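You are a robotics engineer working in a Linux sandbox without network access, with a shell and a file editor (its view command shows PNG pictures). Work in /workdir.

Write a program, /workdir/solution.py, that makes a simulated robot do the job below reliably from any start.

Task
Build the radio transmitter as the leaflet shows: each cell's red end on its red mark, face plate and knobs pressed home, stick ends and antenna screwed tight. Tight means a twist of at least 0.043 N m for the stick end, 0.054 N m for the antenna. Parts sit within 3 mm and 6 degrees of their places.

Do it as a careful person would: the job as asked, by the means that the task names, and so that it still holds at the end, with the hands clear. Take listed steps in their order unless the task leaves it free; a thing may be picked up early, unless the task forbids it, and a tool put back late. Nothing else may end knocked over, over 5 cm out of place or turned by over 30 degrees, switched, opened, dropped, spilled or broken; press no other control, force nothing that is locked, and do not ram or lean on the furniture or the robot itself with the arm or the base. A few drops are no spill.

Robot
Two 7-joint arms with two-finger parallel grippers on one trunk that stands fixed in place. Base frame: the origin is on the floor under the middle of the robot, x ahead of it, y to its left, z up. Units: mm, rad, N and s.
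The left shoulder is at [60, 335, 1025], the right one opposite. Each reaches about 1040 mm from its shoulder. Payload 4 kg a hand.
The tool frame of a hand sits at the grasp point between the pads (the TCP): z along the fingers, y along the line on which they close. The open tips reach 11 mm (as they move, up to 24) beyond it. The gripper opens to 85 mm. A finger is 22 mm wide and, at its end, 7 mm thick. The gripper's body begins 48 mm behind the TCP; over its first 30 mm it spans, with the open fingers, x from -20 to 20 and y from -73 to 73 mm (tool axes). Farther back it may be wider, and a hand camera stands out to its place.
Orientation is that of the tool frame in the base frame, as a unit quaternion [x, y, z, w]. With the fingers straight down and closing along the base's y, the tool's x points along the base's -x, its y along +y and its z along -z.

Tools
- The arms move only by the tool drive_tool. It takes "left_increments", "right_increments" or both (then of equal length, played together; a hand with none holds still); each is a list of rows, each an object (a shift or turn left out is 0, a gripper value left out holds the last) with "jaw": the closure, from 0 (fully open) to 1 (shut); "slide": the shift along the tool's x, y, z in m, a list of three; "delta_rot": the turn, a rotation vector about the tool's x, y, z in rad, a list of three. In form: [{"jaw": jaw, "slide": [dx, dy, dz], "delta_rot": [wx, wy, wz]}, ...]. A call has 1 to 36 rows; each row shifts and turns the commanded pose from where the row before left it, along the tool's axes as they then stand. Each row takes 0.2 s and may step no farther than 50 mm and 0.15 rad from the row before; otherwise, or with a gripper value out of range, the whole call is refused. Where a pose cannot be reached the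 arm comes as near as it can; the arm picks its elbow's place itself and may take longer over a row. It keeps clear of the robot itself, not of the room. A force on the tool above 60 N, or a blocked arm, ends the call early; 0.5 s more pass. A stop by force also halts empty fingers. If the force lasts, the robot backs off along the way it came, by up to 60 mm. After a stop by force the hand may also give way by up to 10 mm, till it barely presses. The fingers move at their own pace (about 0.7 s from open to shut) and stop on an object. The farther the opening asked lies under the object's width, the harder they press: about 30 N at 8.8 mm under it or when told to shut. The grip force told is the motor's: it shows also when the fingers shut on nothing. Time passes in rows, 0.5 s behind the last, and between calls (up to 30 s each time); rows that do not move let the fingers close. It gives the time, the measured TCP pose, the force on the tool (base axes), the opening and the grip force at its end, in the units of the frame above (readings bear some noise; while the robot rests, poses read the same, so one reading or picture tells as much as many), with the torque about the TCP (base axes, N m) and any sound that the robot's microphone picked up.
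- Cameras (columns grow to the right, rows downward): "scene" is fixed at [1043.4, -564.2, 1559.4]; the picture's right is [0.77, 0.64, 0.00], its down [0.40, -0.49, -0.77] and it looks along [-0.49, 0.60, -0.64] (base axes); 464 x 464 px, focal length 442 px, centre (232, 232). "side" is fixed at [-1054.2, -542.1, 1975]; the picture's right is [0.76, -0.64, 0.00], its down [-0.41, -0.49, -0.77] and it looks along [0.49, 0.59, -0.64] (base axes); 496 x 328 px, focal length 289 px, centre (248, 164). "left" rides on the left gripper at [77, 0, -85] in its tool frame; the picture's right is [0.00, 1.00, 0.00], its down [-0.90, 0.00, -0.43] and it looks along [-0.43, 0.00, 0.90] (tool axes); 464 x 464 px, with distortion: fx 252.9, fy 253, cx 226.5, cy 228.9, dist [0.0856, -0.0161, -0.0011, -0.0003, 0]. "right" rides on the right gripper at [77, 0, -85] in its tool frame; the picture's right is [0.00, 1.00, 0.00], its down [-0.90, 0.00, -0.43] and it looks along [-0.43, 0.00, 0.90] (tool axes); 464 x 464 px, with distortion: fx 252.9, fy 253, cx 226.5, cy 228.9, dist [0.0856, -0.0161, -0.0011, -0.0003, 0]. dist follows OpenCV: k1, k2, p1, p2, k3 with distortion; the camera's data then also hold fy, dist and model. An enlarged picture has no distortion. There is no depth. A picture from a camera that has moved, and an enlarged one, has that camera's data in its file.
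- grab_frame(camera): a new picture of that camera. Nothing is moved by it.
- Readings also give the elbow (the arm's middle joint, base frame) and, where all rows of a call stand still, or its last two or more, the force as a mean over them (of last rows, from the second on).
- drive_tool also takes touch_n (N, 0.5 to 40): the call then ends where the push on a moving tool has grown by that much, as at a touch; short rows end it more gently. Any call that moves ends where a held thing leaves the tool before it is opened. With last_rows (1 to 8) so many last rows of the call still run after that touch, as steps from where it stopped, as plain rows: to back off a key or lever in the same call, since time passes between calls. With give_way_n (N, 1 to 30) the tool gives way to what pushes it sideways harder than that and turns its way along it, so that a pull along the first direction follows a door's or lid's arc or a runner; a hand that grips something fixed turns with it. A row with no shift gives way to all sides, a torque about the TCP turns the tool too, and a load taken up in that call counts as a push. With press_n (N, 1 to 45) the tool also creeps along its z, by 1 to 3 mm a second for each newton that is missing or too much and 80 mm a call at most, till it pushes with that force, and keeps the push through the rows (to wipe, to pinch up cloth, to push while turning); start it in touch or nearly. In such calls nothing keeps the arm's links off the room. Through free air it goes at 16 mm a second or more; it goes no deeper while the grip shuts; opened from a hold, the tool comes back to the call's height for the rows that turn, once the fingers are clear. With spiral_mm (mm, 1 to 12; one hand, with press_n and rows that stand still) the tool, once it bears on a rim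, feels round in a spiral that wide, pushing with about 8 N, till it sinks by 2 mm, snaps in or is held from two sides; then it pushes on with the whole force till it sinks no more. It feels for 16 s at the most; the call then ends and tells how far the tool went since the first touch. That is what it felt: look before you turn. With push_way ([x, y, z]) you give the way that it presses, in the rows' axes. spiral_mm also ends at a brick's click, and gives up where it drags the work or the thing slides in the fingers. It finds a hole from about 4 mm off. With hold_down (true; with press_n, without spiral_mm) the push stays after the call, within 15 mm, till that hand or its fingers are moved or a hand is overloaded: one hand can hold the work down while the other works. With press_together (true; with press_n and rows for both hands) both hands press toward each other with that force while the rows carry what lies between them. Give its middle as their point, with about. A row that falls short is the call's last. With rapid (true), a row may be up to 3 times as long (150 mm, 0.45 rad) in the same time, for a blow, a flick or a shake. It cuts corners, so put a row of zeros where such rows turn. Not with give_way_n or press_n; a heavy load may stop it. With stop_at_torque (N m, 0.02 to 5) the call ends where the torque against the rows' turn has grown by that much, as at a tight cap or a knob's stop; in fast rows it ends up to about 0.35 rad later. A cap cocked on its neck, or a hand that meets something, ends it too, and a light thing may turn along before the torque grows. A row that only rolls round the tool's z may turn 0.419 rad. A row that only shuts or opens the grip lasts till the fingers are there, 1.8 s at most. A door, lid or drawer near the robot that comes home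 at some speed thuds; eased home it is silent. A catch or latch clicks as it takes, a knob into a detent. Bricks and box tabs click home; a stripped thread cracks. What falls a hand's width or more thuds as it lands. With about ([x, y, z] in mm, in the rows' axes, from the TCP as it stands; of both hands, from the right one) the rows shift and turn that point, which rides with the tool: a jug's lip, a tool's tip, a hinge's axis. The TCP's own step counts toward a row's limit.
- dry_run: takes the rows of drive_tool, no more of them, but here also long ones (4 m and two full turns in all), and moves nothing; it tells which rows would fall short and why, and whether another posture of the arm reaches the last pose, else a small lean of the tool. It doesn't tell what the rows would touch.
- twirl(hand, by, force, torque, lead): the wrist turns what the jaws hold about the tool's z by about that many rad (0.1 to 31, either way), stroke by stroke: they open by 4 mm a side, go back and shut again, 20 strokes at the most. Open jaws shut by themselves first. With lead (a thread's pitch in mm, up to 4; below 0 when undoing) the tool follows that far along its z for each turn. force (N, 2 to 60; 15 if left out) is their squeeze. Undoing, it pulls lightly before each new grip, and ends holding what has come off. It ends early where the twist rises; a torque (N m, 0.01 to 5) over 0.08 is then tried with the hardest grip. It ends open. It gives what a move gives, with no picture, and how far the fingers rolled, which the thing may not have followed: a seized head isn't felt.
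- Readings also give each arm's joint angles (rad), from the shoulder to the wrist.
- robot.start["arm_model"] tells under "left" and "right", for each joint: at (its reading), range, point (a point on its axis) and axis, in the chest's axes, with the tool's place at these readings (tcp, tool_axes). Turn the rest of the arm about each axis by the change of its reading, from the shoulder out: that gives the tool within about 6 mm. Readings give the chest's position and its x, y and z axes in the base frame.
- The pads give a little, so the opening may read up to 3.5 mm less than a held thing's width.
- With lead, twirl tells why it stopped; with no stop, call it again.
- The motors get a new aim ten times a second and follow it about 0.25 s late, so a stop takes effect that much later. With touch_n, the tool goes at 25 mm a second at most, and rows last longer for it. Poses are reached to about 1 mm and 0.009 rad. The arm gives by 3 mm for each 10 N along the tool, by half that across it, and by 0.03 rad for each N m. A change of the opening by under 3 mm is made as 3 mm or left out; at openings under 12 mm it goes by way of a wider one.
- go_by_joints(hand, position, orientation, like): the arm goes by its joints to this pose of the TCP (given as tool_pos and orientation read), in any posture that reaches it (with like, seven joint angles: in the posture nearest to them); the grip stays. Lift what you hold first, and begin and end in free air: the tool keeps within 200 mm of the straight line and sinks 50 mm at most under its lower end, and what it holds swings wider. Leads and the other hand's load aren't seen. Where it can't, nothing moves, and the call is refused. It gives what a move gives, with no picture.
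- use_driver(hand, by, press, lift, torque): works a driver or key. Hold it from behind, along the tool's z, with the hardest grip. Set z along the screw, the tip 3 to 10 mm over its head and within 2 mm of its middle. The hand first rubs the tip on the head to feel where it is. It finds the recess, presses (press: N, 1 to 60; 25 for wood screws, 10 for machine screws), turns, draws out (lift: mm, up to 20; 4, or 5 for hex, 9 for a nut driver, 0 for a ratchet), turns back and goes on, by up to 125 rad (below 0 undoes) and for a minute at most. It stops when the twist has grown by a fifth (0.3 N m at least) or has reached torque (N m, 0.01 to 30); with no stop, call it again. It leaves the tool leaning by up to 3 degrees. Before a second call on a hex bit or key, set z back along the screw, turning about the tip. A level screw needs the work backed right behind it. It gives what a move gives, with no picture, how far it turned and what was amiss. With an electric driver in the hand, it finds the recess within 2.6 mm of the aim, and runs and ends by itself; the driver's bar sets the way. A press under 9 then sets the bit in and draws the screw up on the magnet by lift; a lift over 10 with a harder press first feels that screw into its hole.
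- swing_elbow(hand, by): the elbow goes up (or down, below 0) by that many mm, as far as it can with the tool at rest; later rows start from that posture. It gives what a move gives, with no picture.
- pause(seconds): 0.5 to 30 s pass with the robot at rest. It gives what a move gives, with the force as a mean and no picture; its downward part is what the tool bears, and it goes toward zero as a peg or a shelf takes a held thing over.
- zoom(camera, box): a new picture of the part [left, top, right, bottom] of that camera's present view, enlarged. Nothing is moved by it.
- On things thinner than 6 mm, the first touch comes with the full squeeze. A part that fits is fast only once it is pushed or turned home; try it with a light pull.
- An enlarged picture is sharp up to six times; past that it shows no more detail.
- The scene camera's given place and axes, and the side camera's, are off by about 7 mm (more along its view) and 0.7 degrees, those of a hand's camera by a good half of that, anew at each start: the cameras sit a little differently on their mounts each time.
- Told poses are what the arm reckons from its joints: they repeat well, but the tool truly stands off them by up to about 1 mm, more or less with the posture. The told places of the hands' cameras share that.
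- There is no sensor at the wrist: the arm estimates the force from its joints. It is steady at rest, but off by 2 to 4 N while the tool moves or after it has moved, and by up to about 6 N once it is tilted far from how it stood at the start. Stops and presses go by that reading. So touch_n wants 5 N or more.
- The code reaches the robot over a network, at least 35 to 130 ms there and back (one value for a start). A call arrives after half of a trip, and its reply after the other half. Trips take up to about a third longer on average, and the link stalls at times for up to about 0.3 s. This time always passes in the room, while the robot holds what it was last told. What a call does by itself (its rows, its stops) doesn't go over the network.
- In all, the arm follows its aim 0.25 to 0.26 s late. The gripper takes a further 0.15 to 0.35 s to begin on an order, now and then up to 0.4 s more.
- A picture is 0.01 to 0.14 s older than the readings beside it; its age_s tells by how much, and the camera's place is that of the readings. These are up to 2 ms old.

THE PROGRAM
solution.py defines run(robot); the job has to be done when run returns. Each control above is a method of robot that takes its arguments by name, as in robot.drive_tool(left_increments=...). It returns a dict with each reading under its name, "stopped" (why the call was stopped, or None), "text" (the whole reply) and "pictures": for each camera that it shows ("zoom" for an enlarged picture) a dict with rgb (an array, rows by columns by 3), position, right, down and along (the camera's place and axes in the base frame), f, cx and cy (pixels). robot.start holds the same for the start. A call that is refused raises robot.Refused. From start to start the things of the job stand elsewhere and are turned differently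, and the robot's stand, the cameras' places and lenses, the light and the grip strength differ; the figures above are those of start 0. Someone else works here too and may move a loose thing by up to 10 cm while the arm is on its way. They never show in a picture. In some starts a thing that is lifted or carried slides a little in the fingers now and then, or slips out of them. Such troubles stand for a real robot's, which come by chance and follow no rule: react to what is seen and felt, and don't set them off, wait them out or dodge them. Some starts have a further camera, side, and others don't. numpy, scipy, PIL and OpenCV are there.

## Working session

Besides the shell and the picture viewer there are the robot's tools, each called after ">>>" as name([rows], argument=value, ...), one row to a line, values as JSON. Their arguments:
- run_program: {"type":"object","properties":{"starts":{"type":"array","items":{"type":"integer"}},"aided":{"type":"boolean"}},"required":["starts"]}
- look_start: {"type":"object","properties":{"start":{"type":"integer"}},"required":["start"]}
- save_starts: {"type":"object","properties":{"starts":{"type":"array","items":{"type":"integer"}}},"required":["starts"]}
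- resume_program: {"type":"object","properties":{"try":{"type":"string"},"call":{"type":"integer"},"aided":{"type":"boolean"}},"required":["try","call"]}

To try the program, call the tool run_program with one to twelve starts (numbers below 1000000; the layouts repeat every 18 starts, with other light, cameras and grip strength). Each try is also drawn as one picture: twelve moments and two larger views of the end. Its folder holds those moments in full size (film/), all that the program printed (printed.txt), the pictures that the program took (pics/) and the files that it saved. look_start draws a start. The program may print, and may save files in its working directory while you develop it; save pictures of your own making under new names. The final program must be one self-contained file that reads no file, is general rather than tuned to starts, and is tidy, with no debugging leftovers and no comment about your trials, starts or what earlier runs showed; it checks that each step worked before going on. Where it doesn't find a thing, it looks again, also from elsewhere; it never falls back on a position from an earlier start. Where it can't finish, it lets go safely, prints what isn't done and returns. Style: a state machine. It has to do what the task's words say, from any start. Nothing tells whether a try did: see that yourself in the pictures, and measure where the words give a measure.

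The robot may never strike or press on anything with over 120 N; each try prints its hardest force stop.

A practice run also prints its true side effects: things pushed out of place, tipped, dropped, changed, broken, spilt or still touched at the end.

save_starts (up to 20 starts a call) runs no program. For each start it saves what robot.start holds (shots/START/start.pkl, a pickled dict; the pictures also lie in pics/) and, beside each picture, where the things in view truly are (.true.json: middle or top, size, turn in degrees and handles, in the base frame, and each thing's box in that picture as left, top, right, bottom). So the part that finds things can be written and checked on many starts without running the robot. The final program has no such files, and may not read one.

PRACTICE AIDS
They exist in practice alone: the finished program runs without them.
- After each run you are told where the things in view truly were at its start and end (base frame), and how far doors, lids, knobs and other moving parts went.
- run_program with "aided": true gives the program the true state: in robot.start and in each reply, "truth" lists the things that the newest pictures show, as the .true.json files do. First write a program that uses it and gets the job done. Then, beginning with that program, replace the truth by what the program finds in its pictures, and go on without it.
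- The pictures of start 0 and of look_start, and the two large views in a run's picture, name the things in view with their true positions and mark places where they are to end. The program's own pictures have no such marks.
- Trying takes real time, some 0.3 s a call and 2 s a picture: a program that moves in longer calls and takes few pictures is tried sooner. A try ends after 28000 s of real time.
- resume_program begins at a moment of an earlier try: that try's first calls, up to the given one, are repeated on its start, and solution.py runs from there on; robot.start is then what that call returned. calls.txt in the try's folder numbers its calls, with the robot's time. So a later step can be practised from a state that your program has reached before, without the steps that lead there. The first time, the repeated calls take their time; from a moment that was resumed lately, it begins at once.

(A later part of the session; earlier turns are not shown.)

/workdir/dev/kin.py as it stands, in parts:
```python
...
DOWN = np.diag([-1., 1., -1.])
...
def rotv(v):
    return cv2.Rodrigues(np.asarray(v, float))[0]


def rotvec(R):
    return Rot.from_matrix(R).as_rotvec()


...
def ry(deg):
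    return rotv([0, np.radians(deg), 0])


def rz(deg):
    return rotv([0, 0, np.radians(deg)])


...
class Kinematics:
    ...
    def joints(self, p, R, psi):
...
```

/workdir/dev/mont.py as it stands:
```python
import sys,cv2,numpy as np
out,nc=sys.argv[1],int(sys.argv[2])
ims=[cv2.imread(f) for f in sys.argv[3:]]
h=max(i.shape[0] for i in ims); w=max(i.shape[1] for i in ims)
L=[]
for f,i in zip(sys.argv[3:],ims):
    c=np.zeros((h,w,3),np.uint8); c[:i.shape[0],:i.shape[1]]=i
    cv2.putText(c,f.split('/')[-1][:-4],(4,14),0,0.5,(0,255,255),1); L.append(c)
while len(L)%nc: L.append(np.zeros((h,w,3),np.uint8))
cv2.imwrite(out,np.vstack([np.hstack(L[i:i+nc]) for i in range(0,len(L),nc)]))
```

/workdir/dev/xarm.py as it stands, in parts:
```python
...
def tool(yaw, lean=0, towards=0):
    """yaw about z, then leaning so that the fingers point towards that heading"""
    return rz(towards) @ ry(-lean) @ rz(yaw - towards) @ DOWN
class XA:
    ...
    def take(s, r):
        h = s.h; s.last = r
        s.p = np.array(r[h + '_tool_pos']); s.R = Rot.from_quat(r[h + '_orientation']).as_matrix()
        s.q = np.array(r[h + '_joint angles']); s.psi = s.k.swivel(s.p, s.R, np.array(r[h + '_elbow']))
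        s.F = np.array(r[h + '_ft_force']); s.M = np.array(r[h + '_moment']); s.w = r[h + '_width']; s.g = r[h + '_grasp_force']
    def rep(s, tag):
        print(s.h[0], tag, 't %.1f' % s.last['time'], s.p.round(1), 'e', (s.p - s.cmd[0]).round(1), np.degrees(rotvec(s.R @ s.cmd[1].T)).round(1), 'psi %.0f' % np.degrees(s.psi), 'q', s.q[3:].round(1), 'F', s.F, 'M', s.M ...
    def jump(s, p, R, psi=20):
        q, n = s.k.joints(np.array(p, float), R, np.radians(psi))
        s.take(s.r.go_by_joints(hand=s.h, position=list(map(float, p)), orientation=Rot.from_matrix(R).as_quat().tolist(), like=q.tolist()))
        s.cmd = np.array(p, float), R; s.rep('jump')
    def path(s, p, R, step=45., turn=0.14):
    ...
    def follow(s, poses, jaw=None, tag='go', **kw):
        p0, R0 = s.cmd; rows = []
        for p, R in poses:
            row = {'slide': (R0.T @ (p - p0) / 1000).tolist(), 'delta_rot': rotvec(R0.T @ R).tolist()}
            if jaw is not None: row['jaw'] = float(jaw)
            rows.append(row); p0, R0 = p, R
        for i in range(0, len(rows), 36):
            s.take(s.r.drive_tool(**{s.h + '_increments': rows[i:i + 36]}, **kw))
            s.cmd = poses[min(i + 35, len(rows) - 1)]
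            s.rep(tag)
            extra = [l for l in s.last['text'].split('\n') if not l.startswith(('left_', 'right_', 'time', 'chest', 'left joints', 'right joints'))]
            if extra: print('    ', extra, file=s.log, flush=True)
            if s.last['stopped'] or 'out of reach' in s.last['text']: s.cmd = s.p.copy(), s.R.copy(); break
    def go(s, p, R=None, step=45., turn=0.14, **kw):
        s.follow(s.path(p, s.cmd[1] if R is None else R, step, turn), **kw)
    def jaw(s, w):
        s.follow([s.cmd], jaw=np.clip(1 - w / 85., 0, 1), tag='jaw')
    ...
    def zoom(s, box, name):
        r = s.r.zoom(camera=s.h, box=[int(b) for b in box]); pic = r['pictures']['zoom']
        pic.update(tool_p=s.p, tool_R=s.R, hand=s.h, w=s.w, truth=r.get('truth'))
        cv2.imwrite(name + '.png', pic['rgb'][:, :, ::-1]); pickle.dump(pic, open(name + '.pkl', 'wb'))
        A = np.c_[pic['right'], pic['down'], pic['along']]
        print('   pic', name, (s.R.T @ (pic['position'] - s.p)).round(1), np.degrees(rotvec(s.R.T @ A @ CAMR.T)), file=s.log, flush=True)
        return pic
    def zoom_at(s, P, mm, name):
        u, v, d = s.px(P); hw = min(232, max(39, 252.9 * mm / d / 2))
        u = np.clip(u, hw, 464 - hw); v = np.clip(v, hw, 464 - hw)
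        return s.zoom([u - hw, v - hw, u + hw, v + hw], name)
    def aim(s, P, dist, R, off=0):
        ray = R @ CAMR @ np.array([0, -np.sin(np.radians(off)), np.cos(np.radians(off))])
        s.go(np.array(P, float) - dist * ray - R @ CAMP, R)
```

View /workdir/v/m1.png

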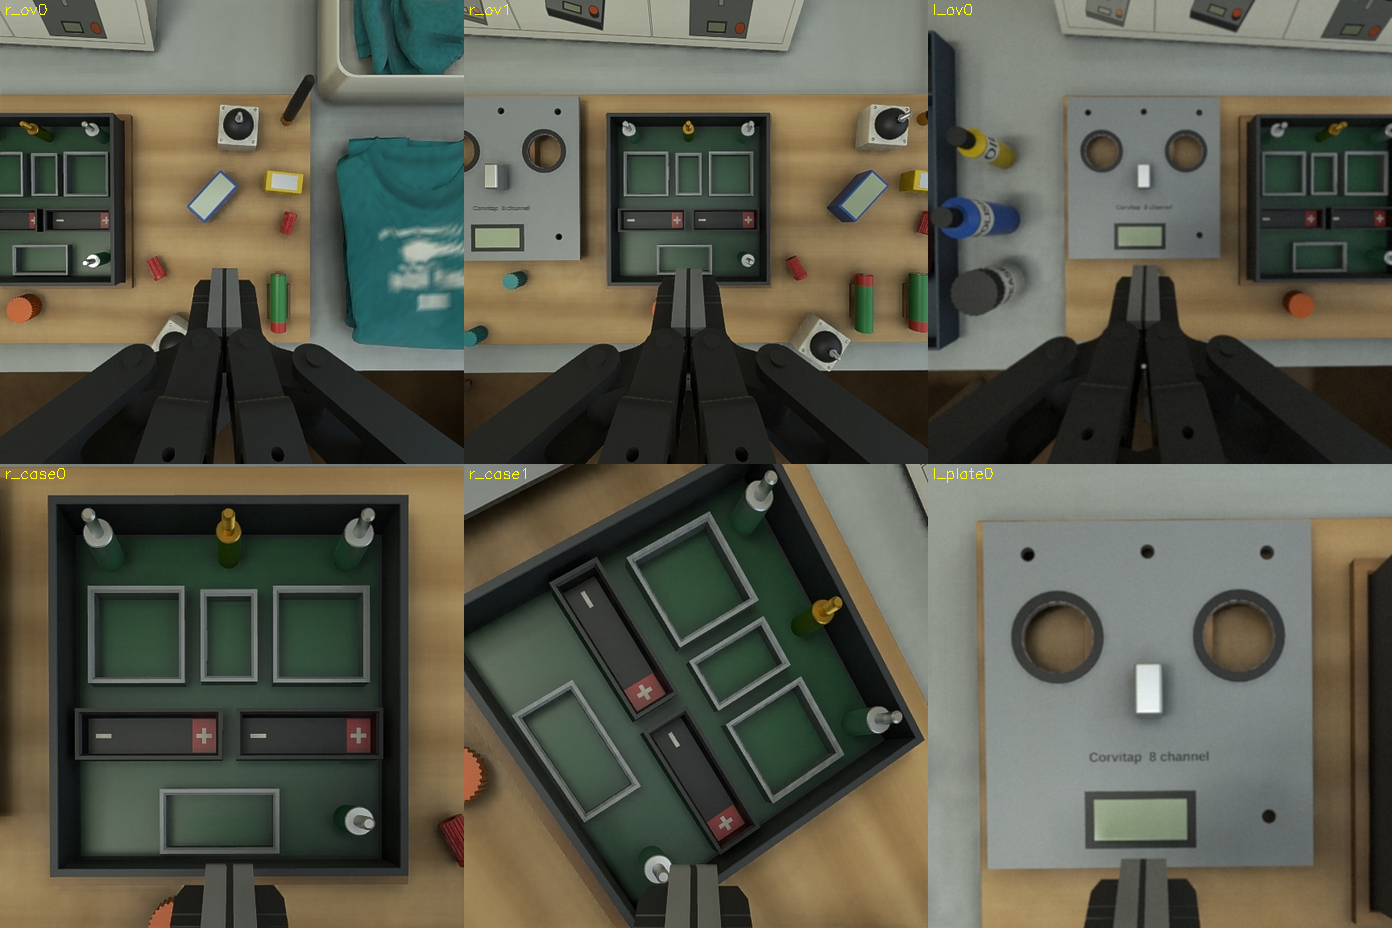

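View /workdir/v/m2.png

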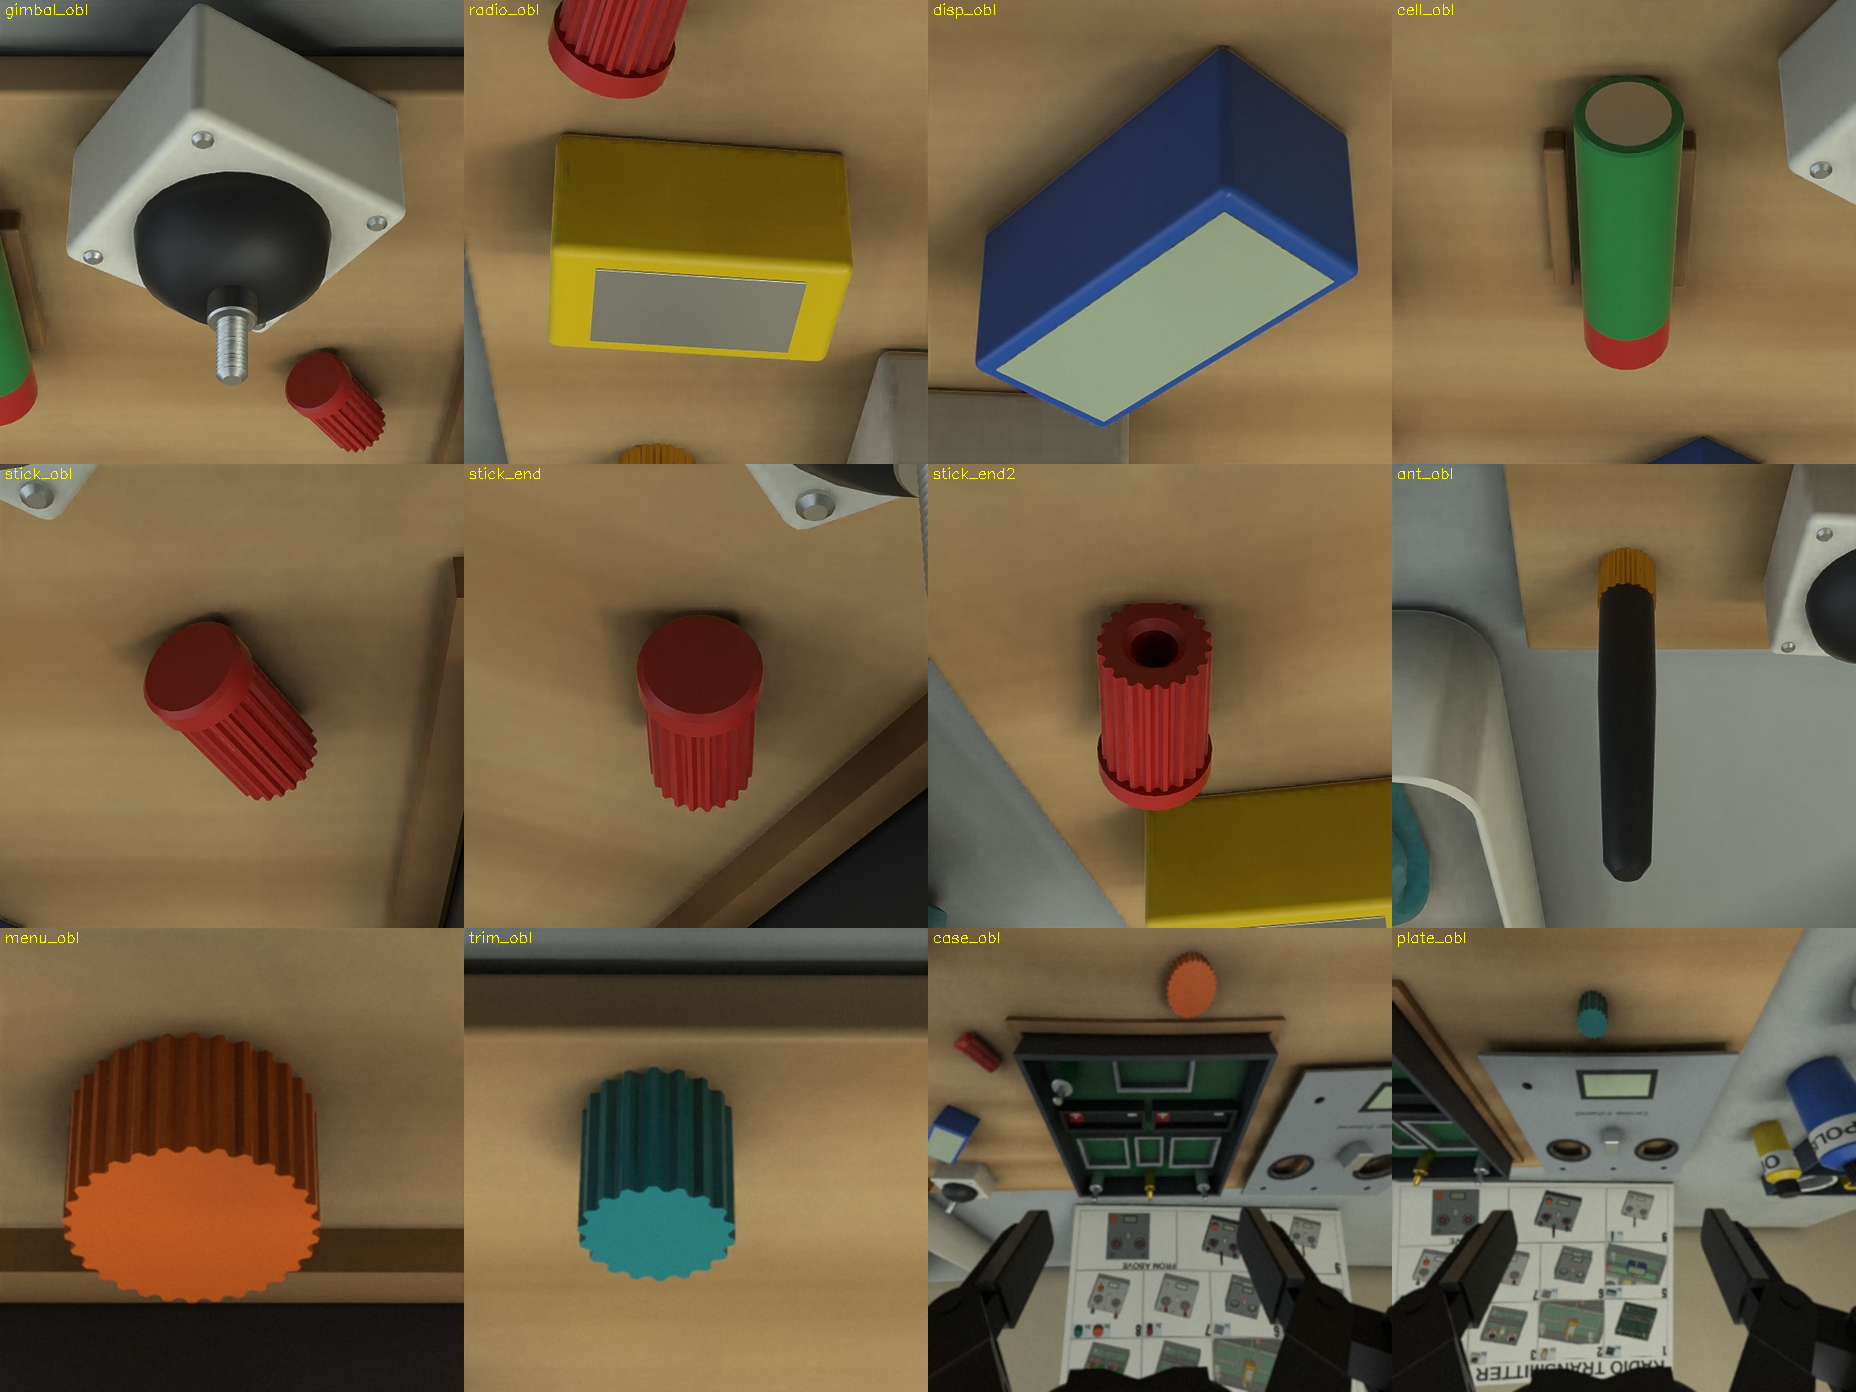

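```bash
cd /workdir; cat > dev/ex.py <<'EOF'
from xarm import *
class Ex(XA):
    def __init__(s, robot, h, log):
        st = pickle.load(open('/workdir/shots/0/start.pkl','rb'))
        s.r, s.h, s.log = robot, h, log
        s.k = Kinematics(robot.start.get('arm_model', st['arm_model'])[h], np.array(st['chest position']))
        s.take(robot.start); s.cmd = s.p.copy(), s.R.copy()
    def fine(s, p, R, n=3):
        p=np.array(p,float)
        s.go(p,R)
        for i in range(n):
            e=p-s.p; r=rotvec(R@s.R.T)
            if np.linalg.norm(e)<0.3 and np.linalg.norm(r)<0.004: break
            s.follow([(s.cmd[0]+e, rotv(r)@s.cmd[1])], tag='fix')
        s.cmd=p,R
    def down(s, d, step=2., f=6, **kw):
        s.go(s.cmd[0]-[0,0,d], step=step, touch_n=f, tag='down', **kw)
    def up(s, d, step=20): s.go(s.cmd[0]+[0,0,d], step=step, tag='up')
    def scene(s, P, mm, name, cam='scene'):
        st = pickle.load(open('/workdir/shots/0/start.pkl','rb'))['pictures'][cam]
        d=np.array(P)-st['position']; z=d@st['along']; u=st['cx']+st['f']*(d@st['right'])/z; v=st['cy']+st['f']*(d@st['down'])/z
        hw=max(39,st['f']*mm/z/2)
        r=s.r.zoom(camera=cam, box=[int(u-hw),int(v-hw),int(u+hw),int(v+hw)]); cv2.imwrite(name+'.png', r['pictures']['zoom']['rgb'][:,:,::-1])
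    def truth(s, *names):
        r=s.r.grab_frame(camera='scene')
        for t in r.get('truth',[]):
            if any(n in t['name'] for n in names): print('   TRUE', {k:v for k,v in t.items() if k not in('box','size')}, file=s.log, flush=True)
def ext(w): return 11+np.sqrt(57.5**2-(w/2-5.7)**2)-44
def gf(yaw, lean): return rz(yaw)@ry(-lean)@DOWN
def tcp(P, low, w, R):
    """TCP so that the lowest tip corner is at height low and the pad centre line passes 6 mm above it at P"""
    z=R[:,2]; tipz=low+11*abs(R[2,0])
    tip=np.array([P[0],P[1],tipz])+np.r_[z[:2],0]*5
    return tip-ext(w)*z
EOF
cat > solution.py <<'EOF'
import sys; sys.path.insert(0,'/workdir/dev')
from ex import *
def run(robot):
    log=open('log.txt','w')
    L,R=Ex(robot,'left',log),Ex(robot,'right',log)
    y0=-5
    R.jump([450,-380,1000],tool(-150))
    L.jump([450,380,1000],tool(150))
    for w in (0,42,85):
        R.jaw(w); R.fine([625,-200 if w<50 else -190,790],tool(-180 if w<50 else -90)); R.down(40,step=1.5,f=5); R.follow([R.cmd]*3); R.up(40)
    # radio
    Rg=gf(-96,15)
    q,n=R.k.joints(tcp([705,-270],763,22,Rg),Rg,R.psi); print(q,n,file=log)
    R.jaw(36); R.go(tcp([705,-270],763,22,Rg)+[0,0,60],Rg); R.fine(tcp([705,-270],763,22,Rg),Rg); R.zoom_at(R.p,100,'a0'); R.jaw(0); R.up(90); R.zoom_at(R.p,100,'a1'); R.truth('radio')
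    Rp=gf(0,15); P=tcp([715,y0],766,22,Rp)
    R.go(P+[0,0,70],Rp); R.fine(P+[0,0,15],Rp); R.zoom_at(R.p,100,'a2'); R.truth('radio'); R.down(20,step=1.5); R.zoom_at(R.p,100,'a3'); R.scene([685,y0,770],200,'a4'); R.truth('radio')
    R.jaw(30); R.up(80); R.truth('radio','case'); R.zoom_at([715,y0,770],100,'a5')
EOF
```

```text
(no output)
```

>>> run_program(starts=[0], aided=true)

```text
start 0: the program ran to its end; ended at 71 s after 52 calls; force stops 0; side effects: none; picture: runs/006_start0/film.png
truly, at the start (base frame, mm): stick gimbal middle [528.0, -151.0, 778.0], turned 56.0 degrees; stick gimbal middle [765.0, -220.0, 778.0], turned -94.0 degrees; radio module middle [705.0, -270.0, 762.0], turned -6.0 degrees; display module middle [689.0, -192.0, 765.0], turned -43.0 degrees; round cell middle [570.0, -204.0, 761.0], turned 0.0 degrees; round cell middle [570.0, -266.0, 761.0], turned -180.0 degrees; stick end middle [609.0, -127.0, 759.0], turned 28.0 degrees; stick end middle [660.0, -277.0, 759.0], turned 163.0 degrees; trim knob middle [534.0, 237.0, 760.0], turned 114.0 degrees; trim knob middle [597.0, 191.0, 760.0], turned 18.0 degrees; face plate middle [710.0, 200.0, 774.0], turned -90.0 degrees; menu knob middle [565.0, 22.0, 760.0], turned 162.0 degrees; antenna middle [780.0, -277.0, 796.0], turned -90.0 degrees; folded teal t-shirt middle [638.0, -435.0, 771.0], turned -89.0 degrees; folded teal t-shirt middle [647.0, -442.0, 750.0], turned -91.0 degrees; gear grease jar middle [590.0, 370.0, 769.0], turned -90.0 degrees
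truly, at the end (base frame, mm): stick gimbal middle [528.0, -151.0, 778.0], turned 56.0 degrees; stick gimbal middle [765.0, -220.0, 778.0], turned -94.0 degrees; radio module middle [714.0, -5.0, 766.0], turned 90.0 degrees; display module middle [689.0, -192.0, 765.0], turned -43.0 degrees; round cell middle [570.0, -204.0, 761.0], turned 0.0 degrees; round cell middle [570.0, -266.0, 761.0], turned -180.0 degrees; stick end middle [611.0, -131.0, 759.0], turned -54.0 degrees; stick end middle [661.0, -273.0, 759.0], turned 80.0 degrees; trim knob middle [534.0, 237.0, 760.0], turned 114.0 degrees; trim knob middle [597.0, 191.0, 760.0], turned 18.0 degrees; face plate middle [710.0, 200.0, 774.0], turned -90.0 degrees; menu knob middle [565.0, 22.0, 760.0], turned 162.0 degrees; antenna middle [780.0, -277.0, 796.0], turned -90.0 degrees; transmitter case middle [685.0, -5.0, 775.0], turned -90.0 degrees; transmitter building board middle [665.0, -5.0, 752.0], turned -90.0 degrees; gear grease jar middle [590.0, 370.0, 769.0], turned -90.0 degrees
```

```bash
cd /workdir/runs/006_start0; grep -v pic log.txt | cut -c1-210; python3 ../../dev/mont.py ../../v/m1.png 3 a0.png a1.png a2.png a3.png a4.png a5.png
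```

```text
r jump t 6.8 [ 449.3 -379.8  999.9] e [-0.7  0.2 -0.1] [0.1 0.1 0.2] psi 20 q [1.7 0.3 1.2 0.4] F [-0.6  0.2 -1.2] M [ 0.07  0.04 -0.18] w 85.1 0.1 
l jump t 13.8 [450.1 379.8 999.9] e [ 0.1 -0.2 -0.1] [-0.1  0.   0.1] psi 20 q [1.7 0.3 1.2 0.3] F [-0.9 -0.7 -0.2] M [ 0.22 -0.15  0.12] w 85.1 0.1 
r jaw t 15.6 [ 450.1 -380.7 1000.1] e [ 0.1 -0.7  0.1] [0.1 0.1 0.2] psi 20 q [1.7 0.3 1.2 0.4] F [ 0.4 -0.7  0.1] M [ 0.07  0.14 -0.09] w 0.0 18.0 
r go t 18.6 [ 625.1 -199.5  791.7] e [0.1 0.5 1.7] [ 0.1 -0.1 -0.1] psi 24 q [ 1.3  0.5  1.  -0.6] F [-0.3  0.9  0.1] M [-0.22 -0.12 -0.04] w 0.0 17.6 
r fix t 20.1 [ 624.5 -200.2  788.8] e [-0.4  0.3  0.5] [ 0.2 -0.2 -0.2] psi 24 q [ 1.3  0.5  1.  -0.6] F [0.  0.6 0.3] M [-0.19  0.02 -0.06] w 0.0 17.1 
r fix t 20.9 [ 626.  -200.2  789.6] e [0.6 0.1 0.1] [0.  0.  0.1] psi 24 q [ 1.3  0.5  1.  -0.5] F [-0.9  0.8  0.2] M [-0.26 -0.14 -0.01] w 0.0 16.6 
r fix t 21.7 [ 624.1 -200.2  790.4] e [-0.3 -0.1  0.5] [-0.  -0.1 -0. ] psi 24 q [ 1.3  0.5  1.  -0.6] F [-0.2  0.6  0.5] M [-0.02 -0.03 -0.02] w 0.0 17.1 
r down t 24.9 [ 624.4 -200.   776.4] e [-0.6  0.  26.4] [ 0.1 -0.1 -0.1] psi 24 q [ 1.3  0.5  1.  -0.6] F [-0.8 -0.4  0.3] M [0.1  0.02 0.11] w 0.0 20.4 stopped in row 13 (right hand): the force on the tool cha
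     ["stopped in row 13 (right hand): the force on the tool changed by as much as was asked; the commanded pose now lies on the row's line, as far along as the tool got"]
r go t 26.1 [ 624.6 -200.   776.4] e [0.2 0.  0. ] [0. 0. 0.] psi 24 q [ 1.3  0.5  1.  -0.6] F [-0.7 -0.3 -0.1] M [0.12 0.01 0.11] w 0.0 19.9 
r up t 27.1 [ 624.3 -199.7  816.4] e [-0.1  0.3  0. ] [-0.  -0.1 -0. ] psi 24 q [ 1.3  0.4  1.  -0.5] F [-0.5  1.  -0.8] M [-0.04 -0.08 -0.12] w 0.0 17.0 
r jaw t 28.5 [ 624.4 -199.6  816.5] e [0.  0.4 0.1] [0. 0. 0.] psi 24 q [ 1.3  0.4  1.  -0.5] F [-0.4  0.7 -0.8] M [-0.02 -0.05 -0.11] w 42.1 0.0 
r go t 29.2 [ 626.  -199.9  790.8] e [1.  0.1 0.8] [-0.2  0.1 -0.1] psi 23 q [ 1.3  0.5  1.  -0.5] F [ 0.2  0.6 -0.2] M [-0.27 -0.03  0.03] w 42.1 0.1 
r fix t 30.0 [ 624.1 -200.4  789.5] e [ 0.1 -0.3  0.3] [-0.5  0.2 -0.2] psi 23 q [ 1.3  0.5  1.  -0.5] F [0.1 0.3 0.3] M [ 0.01 -0.11 -0.12] w 42.1 0.1 
r fix t 30.8 [ 624.6 -200.8  789.4] e [-0.3 -1.1 -0.3] [-0.1  0.2  0.2] psi 24 q [ 1.3  0.5  1.  -0.5] F [ 0.7  0.2 -0.3] M [ 0.05  0.13 -0.13] w 42.1 0.0 
r fix t 31.7 [ 625.2 -199.2  789.5] e [-0.1 -0.3 -0.8] [ 0.2  0.1 -0. ] psi 23 q [ 1.3  0.5  1.  -0.5] F [-0.2  0.7  0.2] M [-0.03 -0.05  0.01] w 42.1 0.0 
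r down t 34.9 [ 625.5 -198.8  774.6] e [ 0.5  1.2 24.6] [ 0.  -0.3 -0.2] psi 23 q [ 1.3  0.5  0.9 -0.5] F [-0.2  0.9  2.3] M [-0.15 -0.01 -0.02] w 42.1 0.1 stopped in row 13 (right hand): the force on the tool 
     ["stopped in row 13 (right hand): the force on the tool changed by as much as was asked; the commanded pose now lies on the row's line, as far along as the tool got"]
r go t 36.1 [ 625.7 -198.7  774.6] e [0.2 0.1 0. ] [0. 0. 0.] psi 23 q [ 1.3  0.5  0.9 -0.6] F [-0.1  1.   1.6] M [-0.15 -0.02 -0.03] w 42.1 0.0 
r up t 37.1 [ 625.4 -198.6  814.8] e [-0.1  0.2  0.2] [-0.  -0.1  0. ] psi 23 q [ 1.3  0.4  1.  -0.5] F [ 0.1 -0.2 -0.4] M [ 0.03  0.13 -0.2 ] w 42.1 0.0 
r jaw t 38.5 [ 625.  -198.8  814.7] e [-0.5  0.   0.1] [-0.  -0.1  0. ] psi 23 q [ 1.3  0.4  1.  -0.5] F [1.  1.1 0.9] M [-0.38  0.23 -0.09] w 85.1 0.0 
r go t 41.6 [ 624.7 -190.5  790.5] e [-0.3 -0.5  0.5] [ 0.  -0.  -0.2] psi 41 q [1.3 0.8 1.1 0.8] F [-1.3 -0.2  0. ] M [ 0.02 -0.32  0.05] w 85.1 0.0 
r fix t 42.4 [ 625.3 -189.8  790.1] e [ 0.  -0.3  0.6] [ 0.  -0.  -0.3] psi 41 q [1.3 0.8 1.1 0.8] F [-0.9  0.5  1.2] M [-0.13 -0.28  0.02] w 85.1 0.0 
r fix t 43.1 [ 625.3 -189.8  790. ] e [ 0.3 -0.1  0.6] [ 0.  -0.   0.1] psi 41 q [1.3 0.8 1.1 0.8] F [-0.9  0.5  0.9] M [-0.15 -0.25  0.03] w 85.1 0.2 
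r fix t 43.9 [ 624.3 -190.4  789.8] e [-0.4 -0.5  0.4] [ 0. -0. -0.] psi 41 q [1.3 0.8 1.1 0.8] F [-1.5  1.6 -0.1] M [-0.33 -0.11 -0.15] w 85.1 0.1 
r down t 45.5 [ 625.3 -190.2  789.2] e [ 0.3 -0.2 39.2] [ 0.  -0.2 -0.2] psi 41 q [1.3 0.8 1.1 0.8] F [-0.2  1.   1.6] M [ 0.02 -0.06 -0.08] w 85.1 0.2 stopped in row 5 (right hand): the force on the tool chang
     ["stopped in row 5 (right hand): the force on the tool changed by as much as was asked; the commanded pose now lies on the row's line, as far along as the tool got"]
r go t 46.7 [ 625.2 -190.2  789.2] e [-0.1  0.   0. ] [0. 0. 0.] psi 41 q [1.3 0.8 1.1 0.8] F [-0.1  0.7  2.4] M [ 0.02 -0.11 -0.1 ] w 85.1 0.2 
r up t 47.7 [ 624.4 -190.   827.8] e [-0.9  0.2 -1.4] [0.  0.2 0. ] psi 41 q [1.3 0.7 1.2 0.8] F [0.3 0.3 0.4] M [ 0.03  0.02 -0.05] w 85.1 0.0 
[-0.03  1.21 -0.77  0.84  0.95  1.46  0.89] 672.7597518379922
r jaw t 49.3 [ 624.2 -190.3  828.7] e [-1.1 -0.1 -0.5] [0.  0.2 0. ] psi 40 q [1.3 0.7 1.2 0.8] F [-0.4  0.6  1. ] M [ 0.08 -0.02 -0.12] w 36.1 0.0 
r go t 50.5 [ 705.4 -264.9  847.5] e [-0.1  0.1 -1.8] [0.2 0.5 0.1] psi 37 q [0.8 0.8 1.5 1. ] F [-0.3  1.2  0.2] M [-0.23 -0.08 -0.11] w 36.1 0.0 
r go t 51.5 [ 704.8 -264.8  788.2] e [-0.7  0.2 -1.1] [-0.   0.3  0.2] psi 37 q [0.8 0.9 1.4 0.9] F [ 0.2  1.4 -1. ] M [-0.24  0.15 -0.09] w 36.1 0.0 
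r fix t 52.3 [ 705.4 -265.5  788.5] e [-0.8 -0.2 -1.9] [ 0.   0.6 -0. ] psi 37 q [0.8 0.9 1.4 0.9] F [-0.7  1.  -0.5] M [-0.07 -0.03 -0.03] w 36.1 0.1 
r fix t 53.0 [ 705.5 -264.1  789.8] e [-0.9  0.7 -1.3] [-0.1  0.3  0.1] psi 37 q [0.8 0.9 1.4 0.9] F [-0.4  0.7  0.4] M [-0.16 -0.12 -0.1 ] w 36.1 0.1 
r fix t 53.9 [ 705.5 -265.2  788.6] e [-0.9  0.6 -2. ] [-0.   0.4 -0.1] psi 37 q [0.8 0.9 1.4 0.9] F [-0.7  0.9 -0.1] M [-0.05  0.01 -0.02] w 36.1 0.0 
r jaw t 55.1 [ 705.7 -265.7  789.1] e [ 0.2 -0.7 -0.2] [ 0.   0.2 -0.2] psi 37 q [0.8 0.9 1.4 0.9] F [-0.7  1.3  0. ] M [ 0.01 -0.01  0.  ] w 22.1 29.7 
r up t 56.7 [ 705.4 -266.3  879. ] e [-0.1 -1.3 -0.3] [ 0.   0.2 -0.2] psi 36 q [0.7 0.8 1.6 1. ] F [-0.4  0.7 -0.3] M [-0.03 -0.02 -0.05] w 22.1 30.2 
   TRUE {'name': 'radio module', 'centre': [705.0, -270.0, 853.0], 'yaw': -6.0, 'tilt': 0, 'foot_top_z': [843.0, 864.0]}
r go t 60.9 [710.4  -4.7 862.1] e [ 0.4  0.3 -0.2] [0.2 0.3 0.1] psi 50 q [0.8 1.  1.3 2.2] F [0.3 1.5 0.5] M [-0.21 -0.13 -0.05] w 22.1 29.6 
r go t 61.9 [711.   -5.1 807.4] e [ 1.  -0.1  0.1] [0.1 0.2 0.1] psi 49 q [0.9 1.1 1.2 2.2] F [-0.1  1.5 -0.2] M [-0.28 -0.03 -0.11] w 22.1 30.3 
r fix t 62.6 [709.6  -5.4 807.5] e [ 0.6 -0.5  0.3] [-0.2  0.1 -0.3] psi 49 q [0.9 1.1 1.2 2.2] F [-0.1  0.4 -1.1] M [-0.08 -0.09 -0.09] w 22.1 30.0 
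r fix t 63.4 [709.7  -5.3 807.6] e [ 0.3 -0.8  0.7] [ 0.   0.4 -0.1] psi 49 q [0.9 1.1 1.2 2.2] F [-0.4 -0.4 -0.5] M [ 0.05 -0.05 -0.08] w 22.1 29.3 
r fix t 64.4 [710.2  -4.4 807. ] e [ 0.4 -0.2  0.4] [ 0.1 -0.1 -0.1] psi 48 q [0.9 1.1 1.2 2.2] F [-0.8  2.1  0.1] M [-0.26 -0.12 -0.15] w 22.1 29.2 
   TRUE {'name': 'radio module', 'centre': [714.0, -5.0, 780.0], 'yaw': 90.0, 'tilt': 0, 'foot_top_z': [770.0, 791.0]}
r down t 68.0 [710.3  -4.3 793.3] e [0.3 0.7 6. ] [ 0.1 -0.4  0.1] psi 49 q [0.9 1.1 1.2 2.1] F [-0.3 -0.2  0. ] M [ 0.06 -0.1  -0.03] w 22.1 29.6 stopped in row 14 (right hand): the force on the tool changed b
     ["stopped in row 14 (right hand): the force on the tool changed by as much as was asked; the commanded pose now lies on the row's line, as far along as the tool got"]
   TRUE {'name': 'radio module', 'centre': [714.0, -5.0, 767.0], 'yaw': 90.0, 'tilt': 0, 'foot_top_z': [756.0, 777.0]}
r jaw t 69.6 [710.3  -4.2 793.2] e [ 0.   0.1 -0.1] [0. 0. 0.] psi 49 q [0.9 1.1 1.2 2.1] F [-0.3  0.1 -0.9] M [ 0.08 -0.13 -0.04] w 29.9 0.1 
r up t 70.9 [710.   -4.6 873.5] e [-0.3 -0.3  0.2] [0. 0. 0.] psi 50 q [0.8 1.  1.3 2.2] F [-1.   1.5 -0.1] M [-0.31 -0.19 -0.22] w 29.9 0.1 
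   TRUE {'name': 'radio module', 'centre': [714.0, -5.0, 766.0], 'yaw': 90.0, 'tilt': 0, 'foot_top_z': [756.0, 777.0]}
   TRUE {'name': 'transmitter case', 'centre': [685.0, -5.0, 775.0], 'yaw': -90.0, 'tilt': 0, 'foot_top_z': [752.0, 799.0]}
```

View /workdir/v/m1.png

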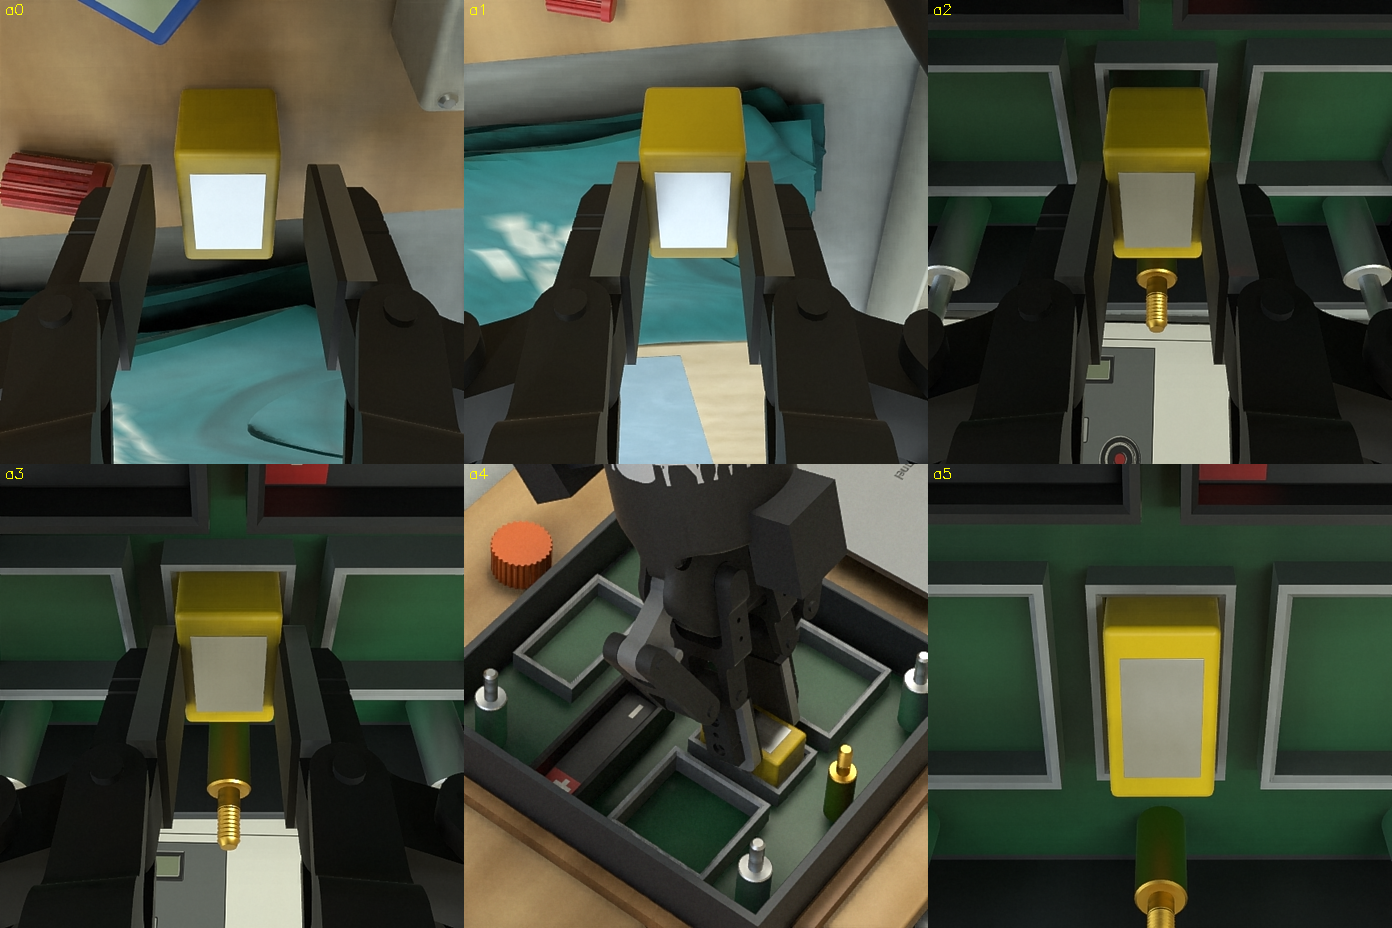

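```bash
cd /workdir; tail -3 runs/006_start0/calls.txt | cut -c1-200; sed -i 's/^def ext(w): return 11+/def ext(w): return 11.3+/' dev/ex.py; python3 - <<'EOF'
import re
s=open('/workdir/dev/xarm.py').read()
s=s.replace("if extra: print('    ', extra, file=s.log, flush=True)","extra=[e for e in extra if e and e!=s.last['stopped']]\n            if extra: print('    ', extra, file=s.log, flush=True)")
s=s.replace("s.last['stopped'] or '', file","(s.last['stopped'] or '').replace('the force on the tool changed by as much as was asked','TOUCH').split('; the commanded')[0], file")
s=s.replace("""'psi %.0f' % np.degrees(s.psi), 'q', s.q[3:].round(1), ""","")
s=s.replace("        print('   pic'","        0 and print('   pic'")
open('/workdir/dev/xarm.py','w').write(s)
s=open('/workdir/dev/ex.py').read()
s=s.replace("def fine(s, p, R, n=3)","def fine(s, p, R, n=1)")
s+='''
def reach(A,p,R): return float(A.k.joints(np.array(p,float),R,A.psi)[1])
def pick(A,P,low,w,R,name=None,gap=12,lift=90):
    p=tcp(P,low,w,R); print('PICK',name,reach(A,p,R),file=A.log)
    A.go([*A.cmd[0][:2],max(A.cmd[0][2],900)]); A.go([*p[:2],900],R,jaw=1-(w+gap)/85); A.fine(p+[0,0,40],R); A.go(p,step=10); A.jaw(0); A.up(lift); return p
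'''
open('/workdir/dev/ex.py','w').write(s)
EOF
cat > solution.py <<'EOF'
import sys; sys.path.insert(0,'/workdir/dev')
from ex import *
def run(robot):
    log=open('log.txt','w')
    L,R=Ex(robot,'left',log),Ex(robot,'right',log)
    y0=-5
    for i,(P,yaw,y) in enumerate((([528,-151],-34,y0+47),([765,-220],-4,y0-47))):
        Rg=gf(yaw,20); pick(R,P,768,42,Rg,'gimbal',lift=110); R.truth('gimbal')
        Rp=gf(0,20); P=tcp([715,y],772,42,Rp); print(reach(R,P,Rp),file=log)
        R.go(P+[0,0,100],Rp); R.fine(P+[0,0,18],Rp); R.zoom_at(R.p+R.R@[0,0,15],100,f'g{i}0'); R.down(25,step=1.5); R.zoom_at(R.p+R.R@[0,0,15],100,f'g{i}1')
        R.jaw(47); R.up(80); R.truth('gimbal')
    for i,(P,yaw,y) in enumerate((([570,-204],0,y0+40),([570,-266],-180,y0-40))):
        Rg=gf(yaw,0); pick(R,P,758,18,Rg,'cell',lift=110); R.truth('cell')
        Rp=gf(-90,0); P=tcp([664,y],752+17.4-3,18,Rp); print(reach(R,P,Rp),file=log)
        R.go(P+[0,0,100],Rp); R.fine(P+[0,0,18],Rp); R.zoom_at(R.p+R.R@[0,0,15],100,f'c{i}0'); R.down(25,step=1.5); R.zoom_at(R.p+R.R@[0,0,15],100,f'c{i}1'); R.truth('cell')
        R.jaw(23); R.up(50); R.truth('cell'); R.zoom_at([664,y,770],100,f'c{i}2')
        R.jaw(0); R.go(P+[0,0,16]); R.down(12,step=1,f=15); R.up(80); R.truth('cell')
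    Rg=gf(-43-90,0); pick(R,[689,-192],765,54,Rg,'disp',lift=110); R.truth('disp')
    Rp=gf(-180,0); P=tcp([620,y0+5],769,54,Rp)
    R.go(P+[0,0,100],Rp); R.fine(P+[0,0,18],Rp); R.zoom_at(R.p+R.R@[0,0,15],100,f'd0'); R.down(25,step=1.5); R.zoom_at(R.p+R.R@[0,0,15],100,f'd1')
    R.jaw(62); R.up(80); R.truth('disp','radio','case')
    R.aim([685,y0,770],260,tool(-180,25),12); R.zoom_at([685,y0,770],230,'d2')
    R.go([450,-380,1000],tool(-150))
EOF
```

```text
50 70.9 s drive_tool
51 71.0 s grab_frame
52 71.1 s zoom
```

>>> resume_program(try="006_start0", call=52, aided=true)

```text
start 0: the program ran to its end; ended at 196 s after 102 calls; force stops 0; side effects: none; picture: runs/007_start0/film.png
truly, at the start (base frame, mm): stick gimbal middle [528.0, -151.0, 778.0], turned 56.0 degrees; stick gimbal middle [765.0, -220.0, 778.0], turned -94.0 degrees; radio module middle [705.0, -270.0, 762.0], turned -6.0 degrees; display module middle [689.0, -192.0, 765.0], turned -43.0 degrees; round cell middle [570.0, -204.0, 761.0], turned 0.0 degrees; round cell middle [570.0, -266.0, 761.0], turned -180.0 degrees; stick end middle [609.0, -127.0, 759.0], turned 28.0 degrees; stick end middle [660.0, -277.0, 759.0], turned 163.0 degrees; trim knob middle [534.0, 237.0, 760.0], turned 114.0 degrees; trim knob middle [597.0, 191.0, 760.0], turned 18.0 degrees; face plate middle [710.0, 200.0, 774.0], turned -90.0 degrees; menu knob middle [565.0, 22.0, 760.0], turned 162.0 degrees; antenna middle [780.0, -277.0, 796.0], turned -90.0 degrees; folded teal t-shirt middle [638.0, -435.0, 771.0], turned -89.0 degrees; folded teal t-shirt middle [647.0, -442.0, 750.0], turned -91.0 degrees; gear grease jar middle [590.0, 370.0, 769.0], turned -90.0 degrees
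truly, at the end (base frame, mm): stick gimbal middle [715.0, 42.0, 782.0], turned 90.0 degrees; stick gimbal middle [717.0, -54.0, 793.0], turned -90.0 degrees; radio module middle [715.0, -4.0, 766.0], turned 90.0 degrees; display module middle [620.0, 1.0, 769.0], turned -90.0 degrees; round cell middle [664.0, 35.0, 771.0], turned -90.0 degrees; round cell middle [664.0, -45.0, 771.0], turned -90.0 degrees; stick end middle [611.0, -131.0, 759.0], turned -54.0 degrees; stick end middle [661.0, -273.0, 759.0], turned 80.0 degrees; trim knob middle [534.0, 237.0, 760.0], turned 114.0 degrees; trim knob middle [597.0, 191.0, 760.0], turned 18.0 degrees; face plate middle [710.0, 200.0, 774.0], turned -90.0 degrees; menu knob middle [565.0, 22.0, 760.0], turned 162.0 degrees; antenna middle [780.0, -277.0, 796.0], turned -90.0 degrees; gear grease jar middle [590.0, 370.0, 769.0], turned -90.0 degrees; folded teal t-shirt middle [638.0, -435.0, 771.0], turned -89.0 degrees; canopy polish bottle middle [665.0, 370.0, 789.0], turned -90.0 degrees
```

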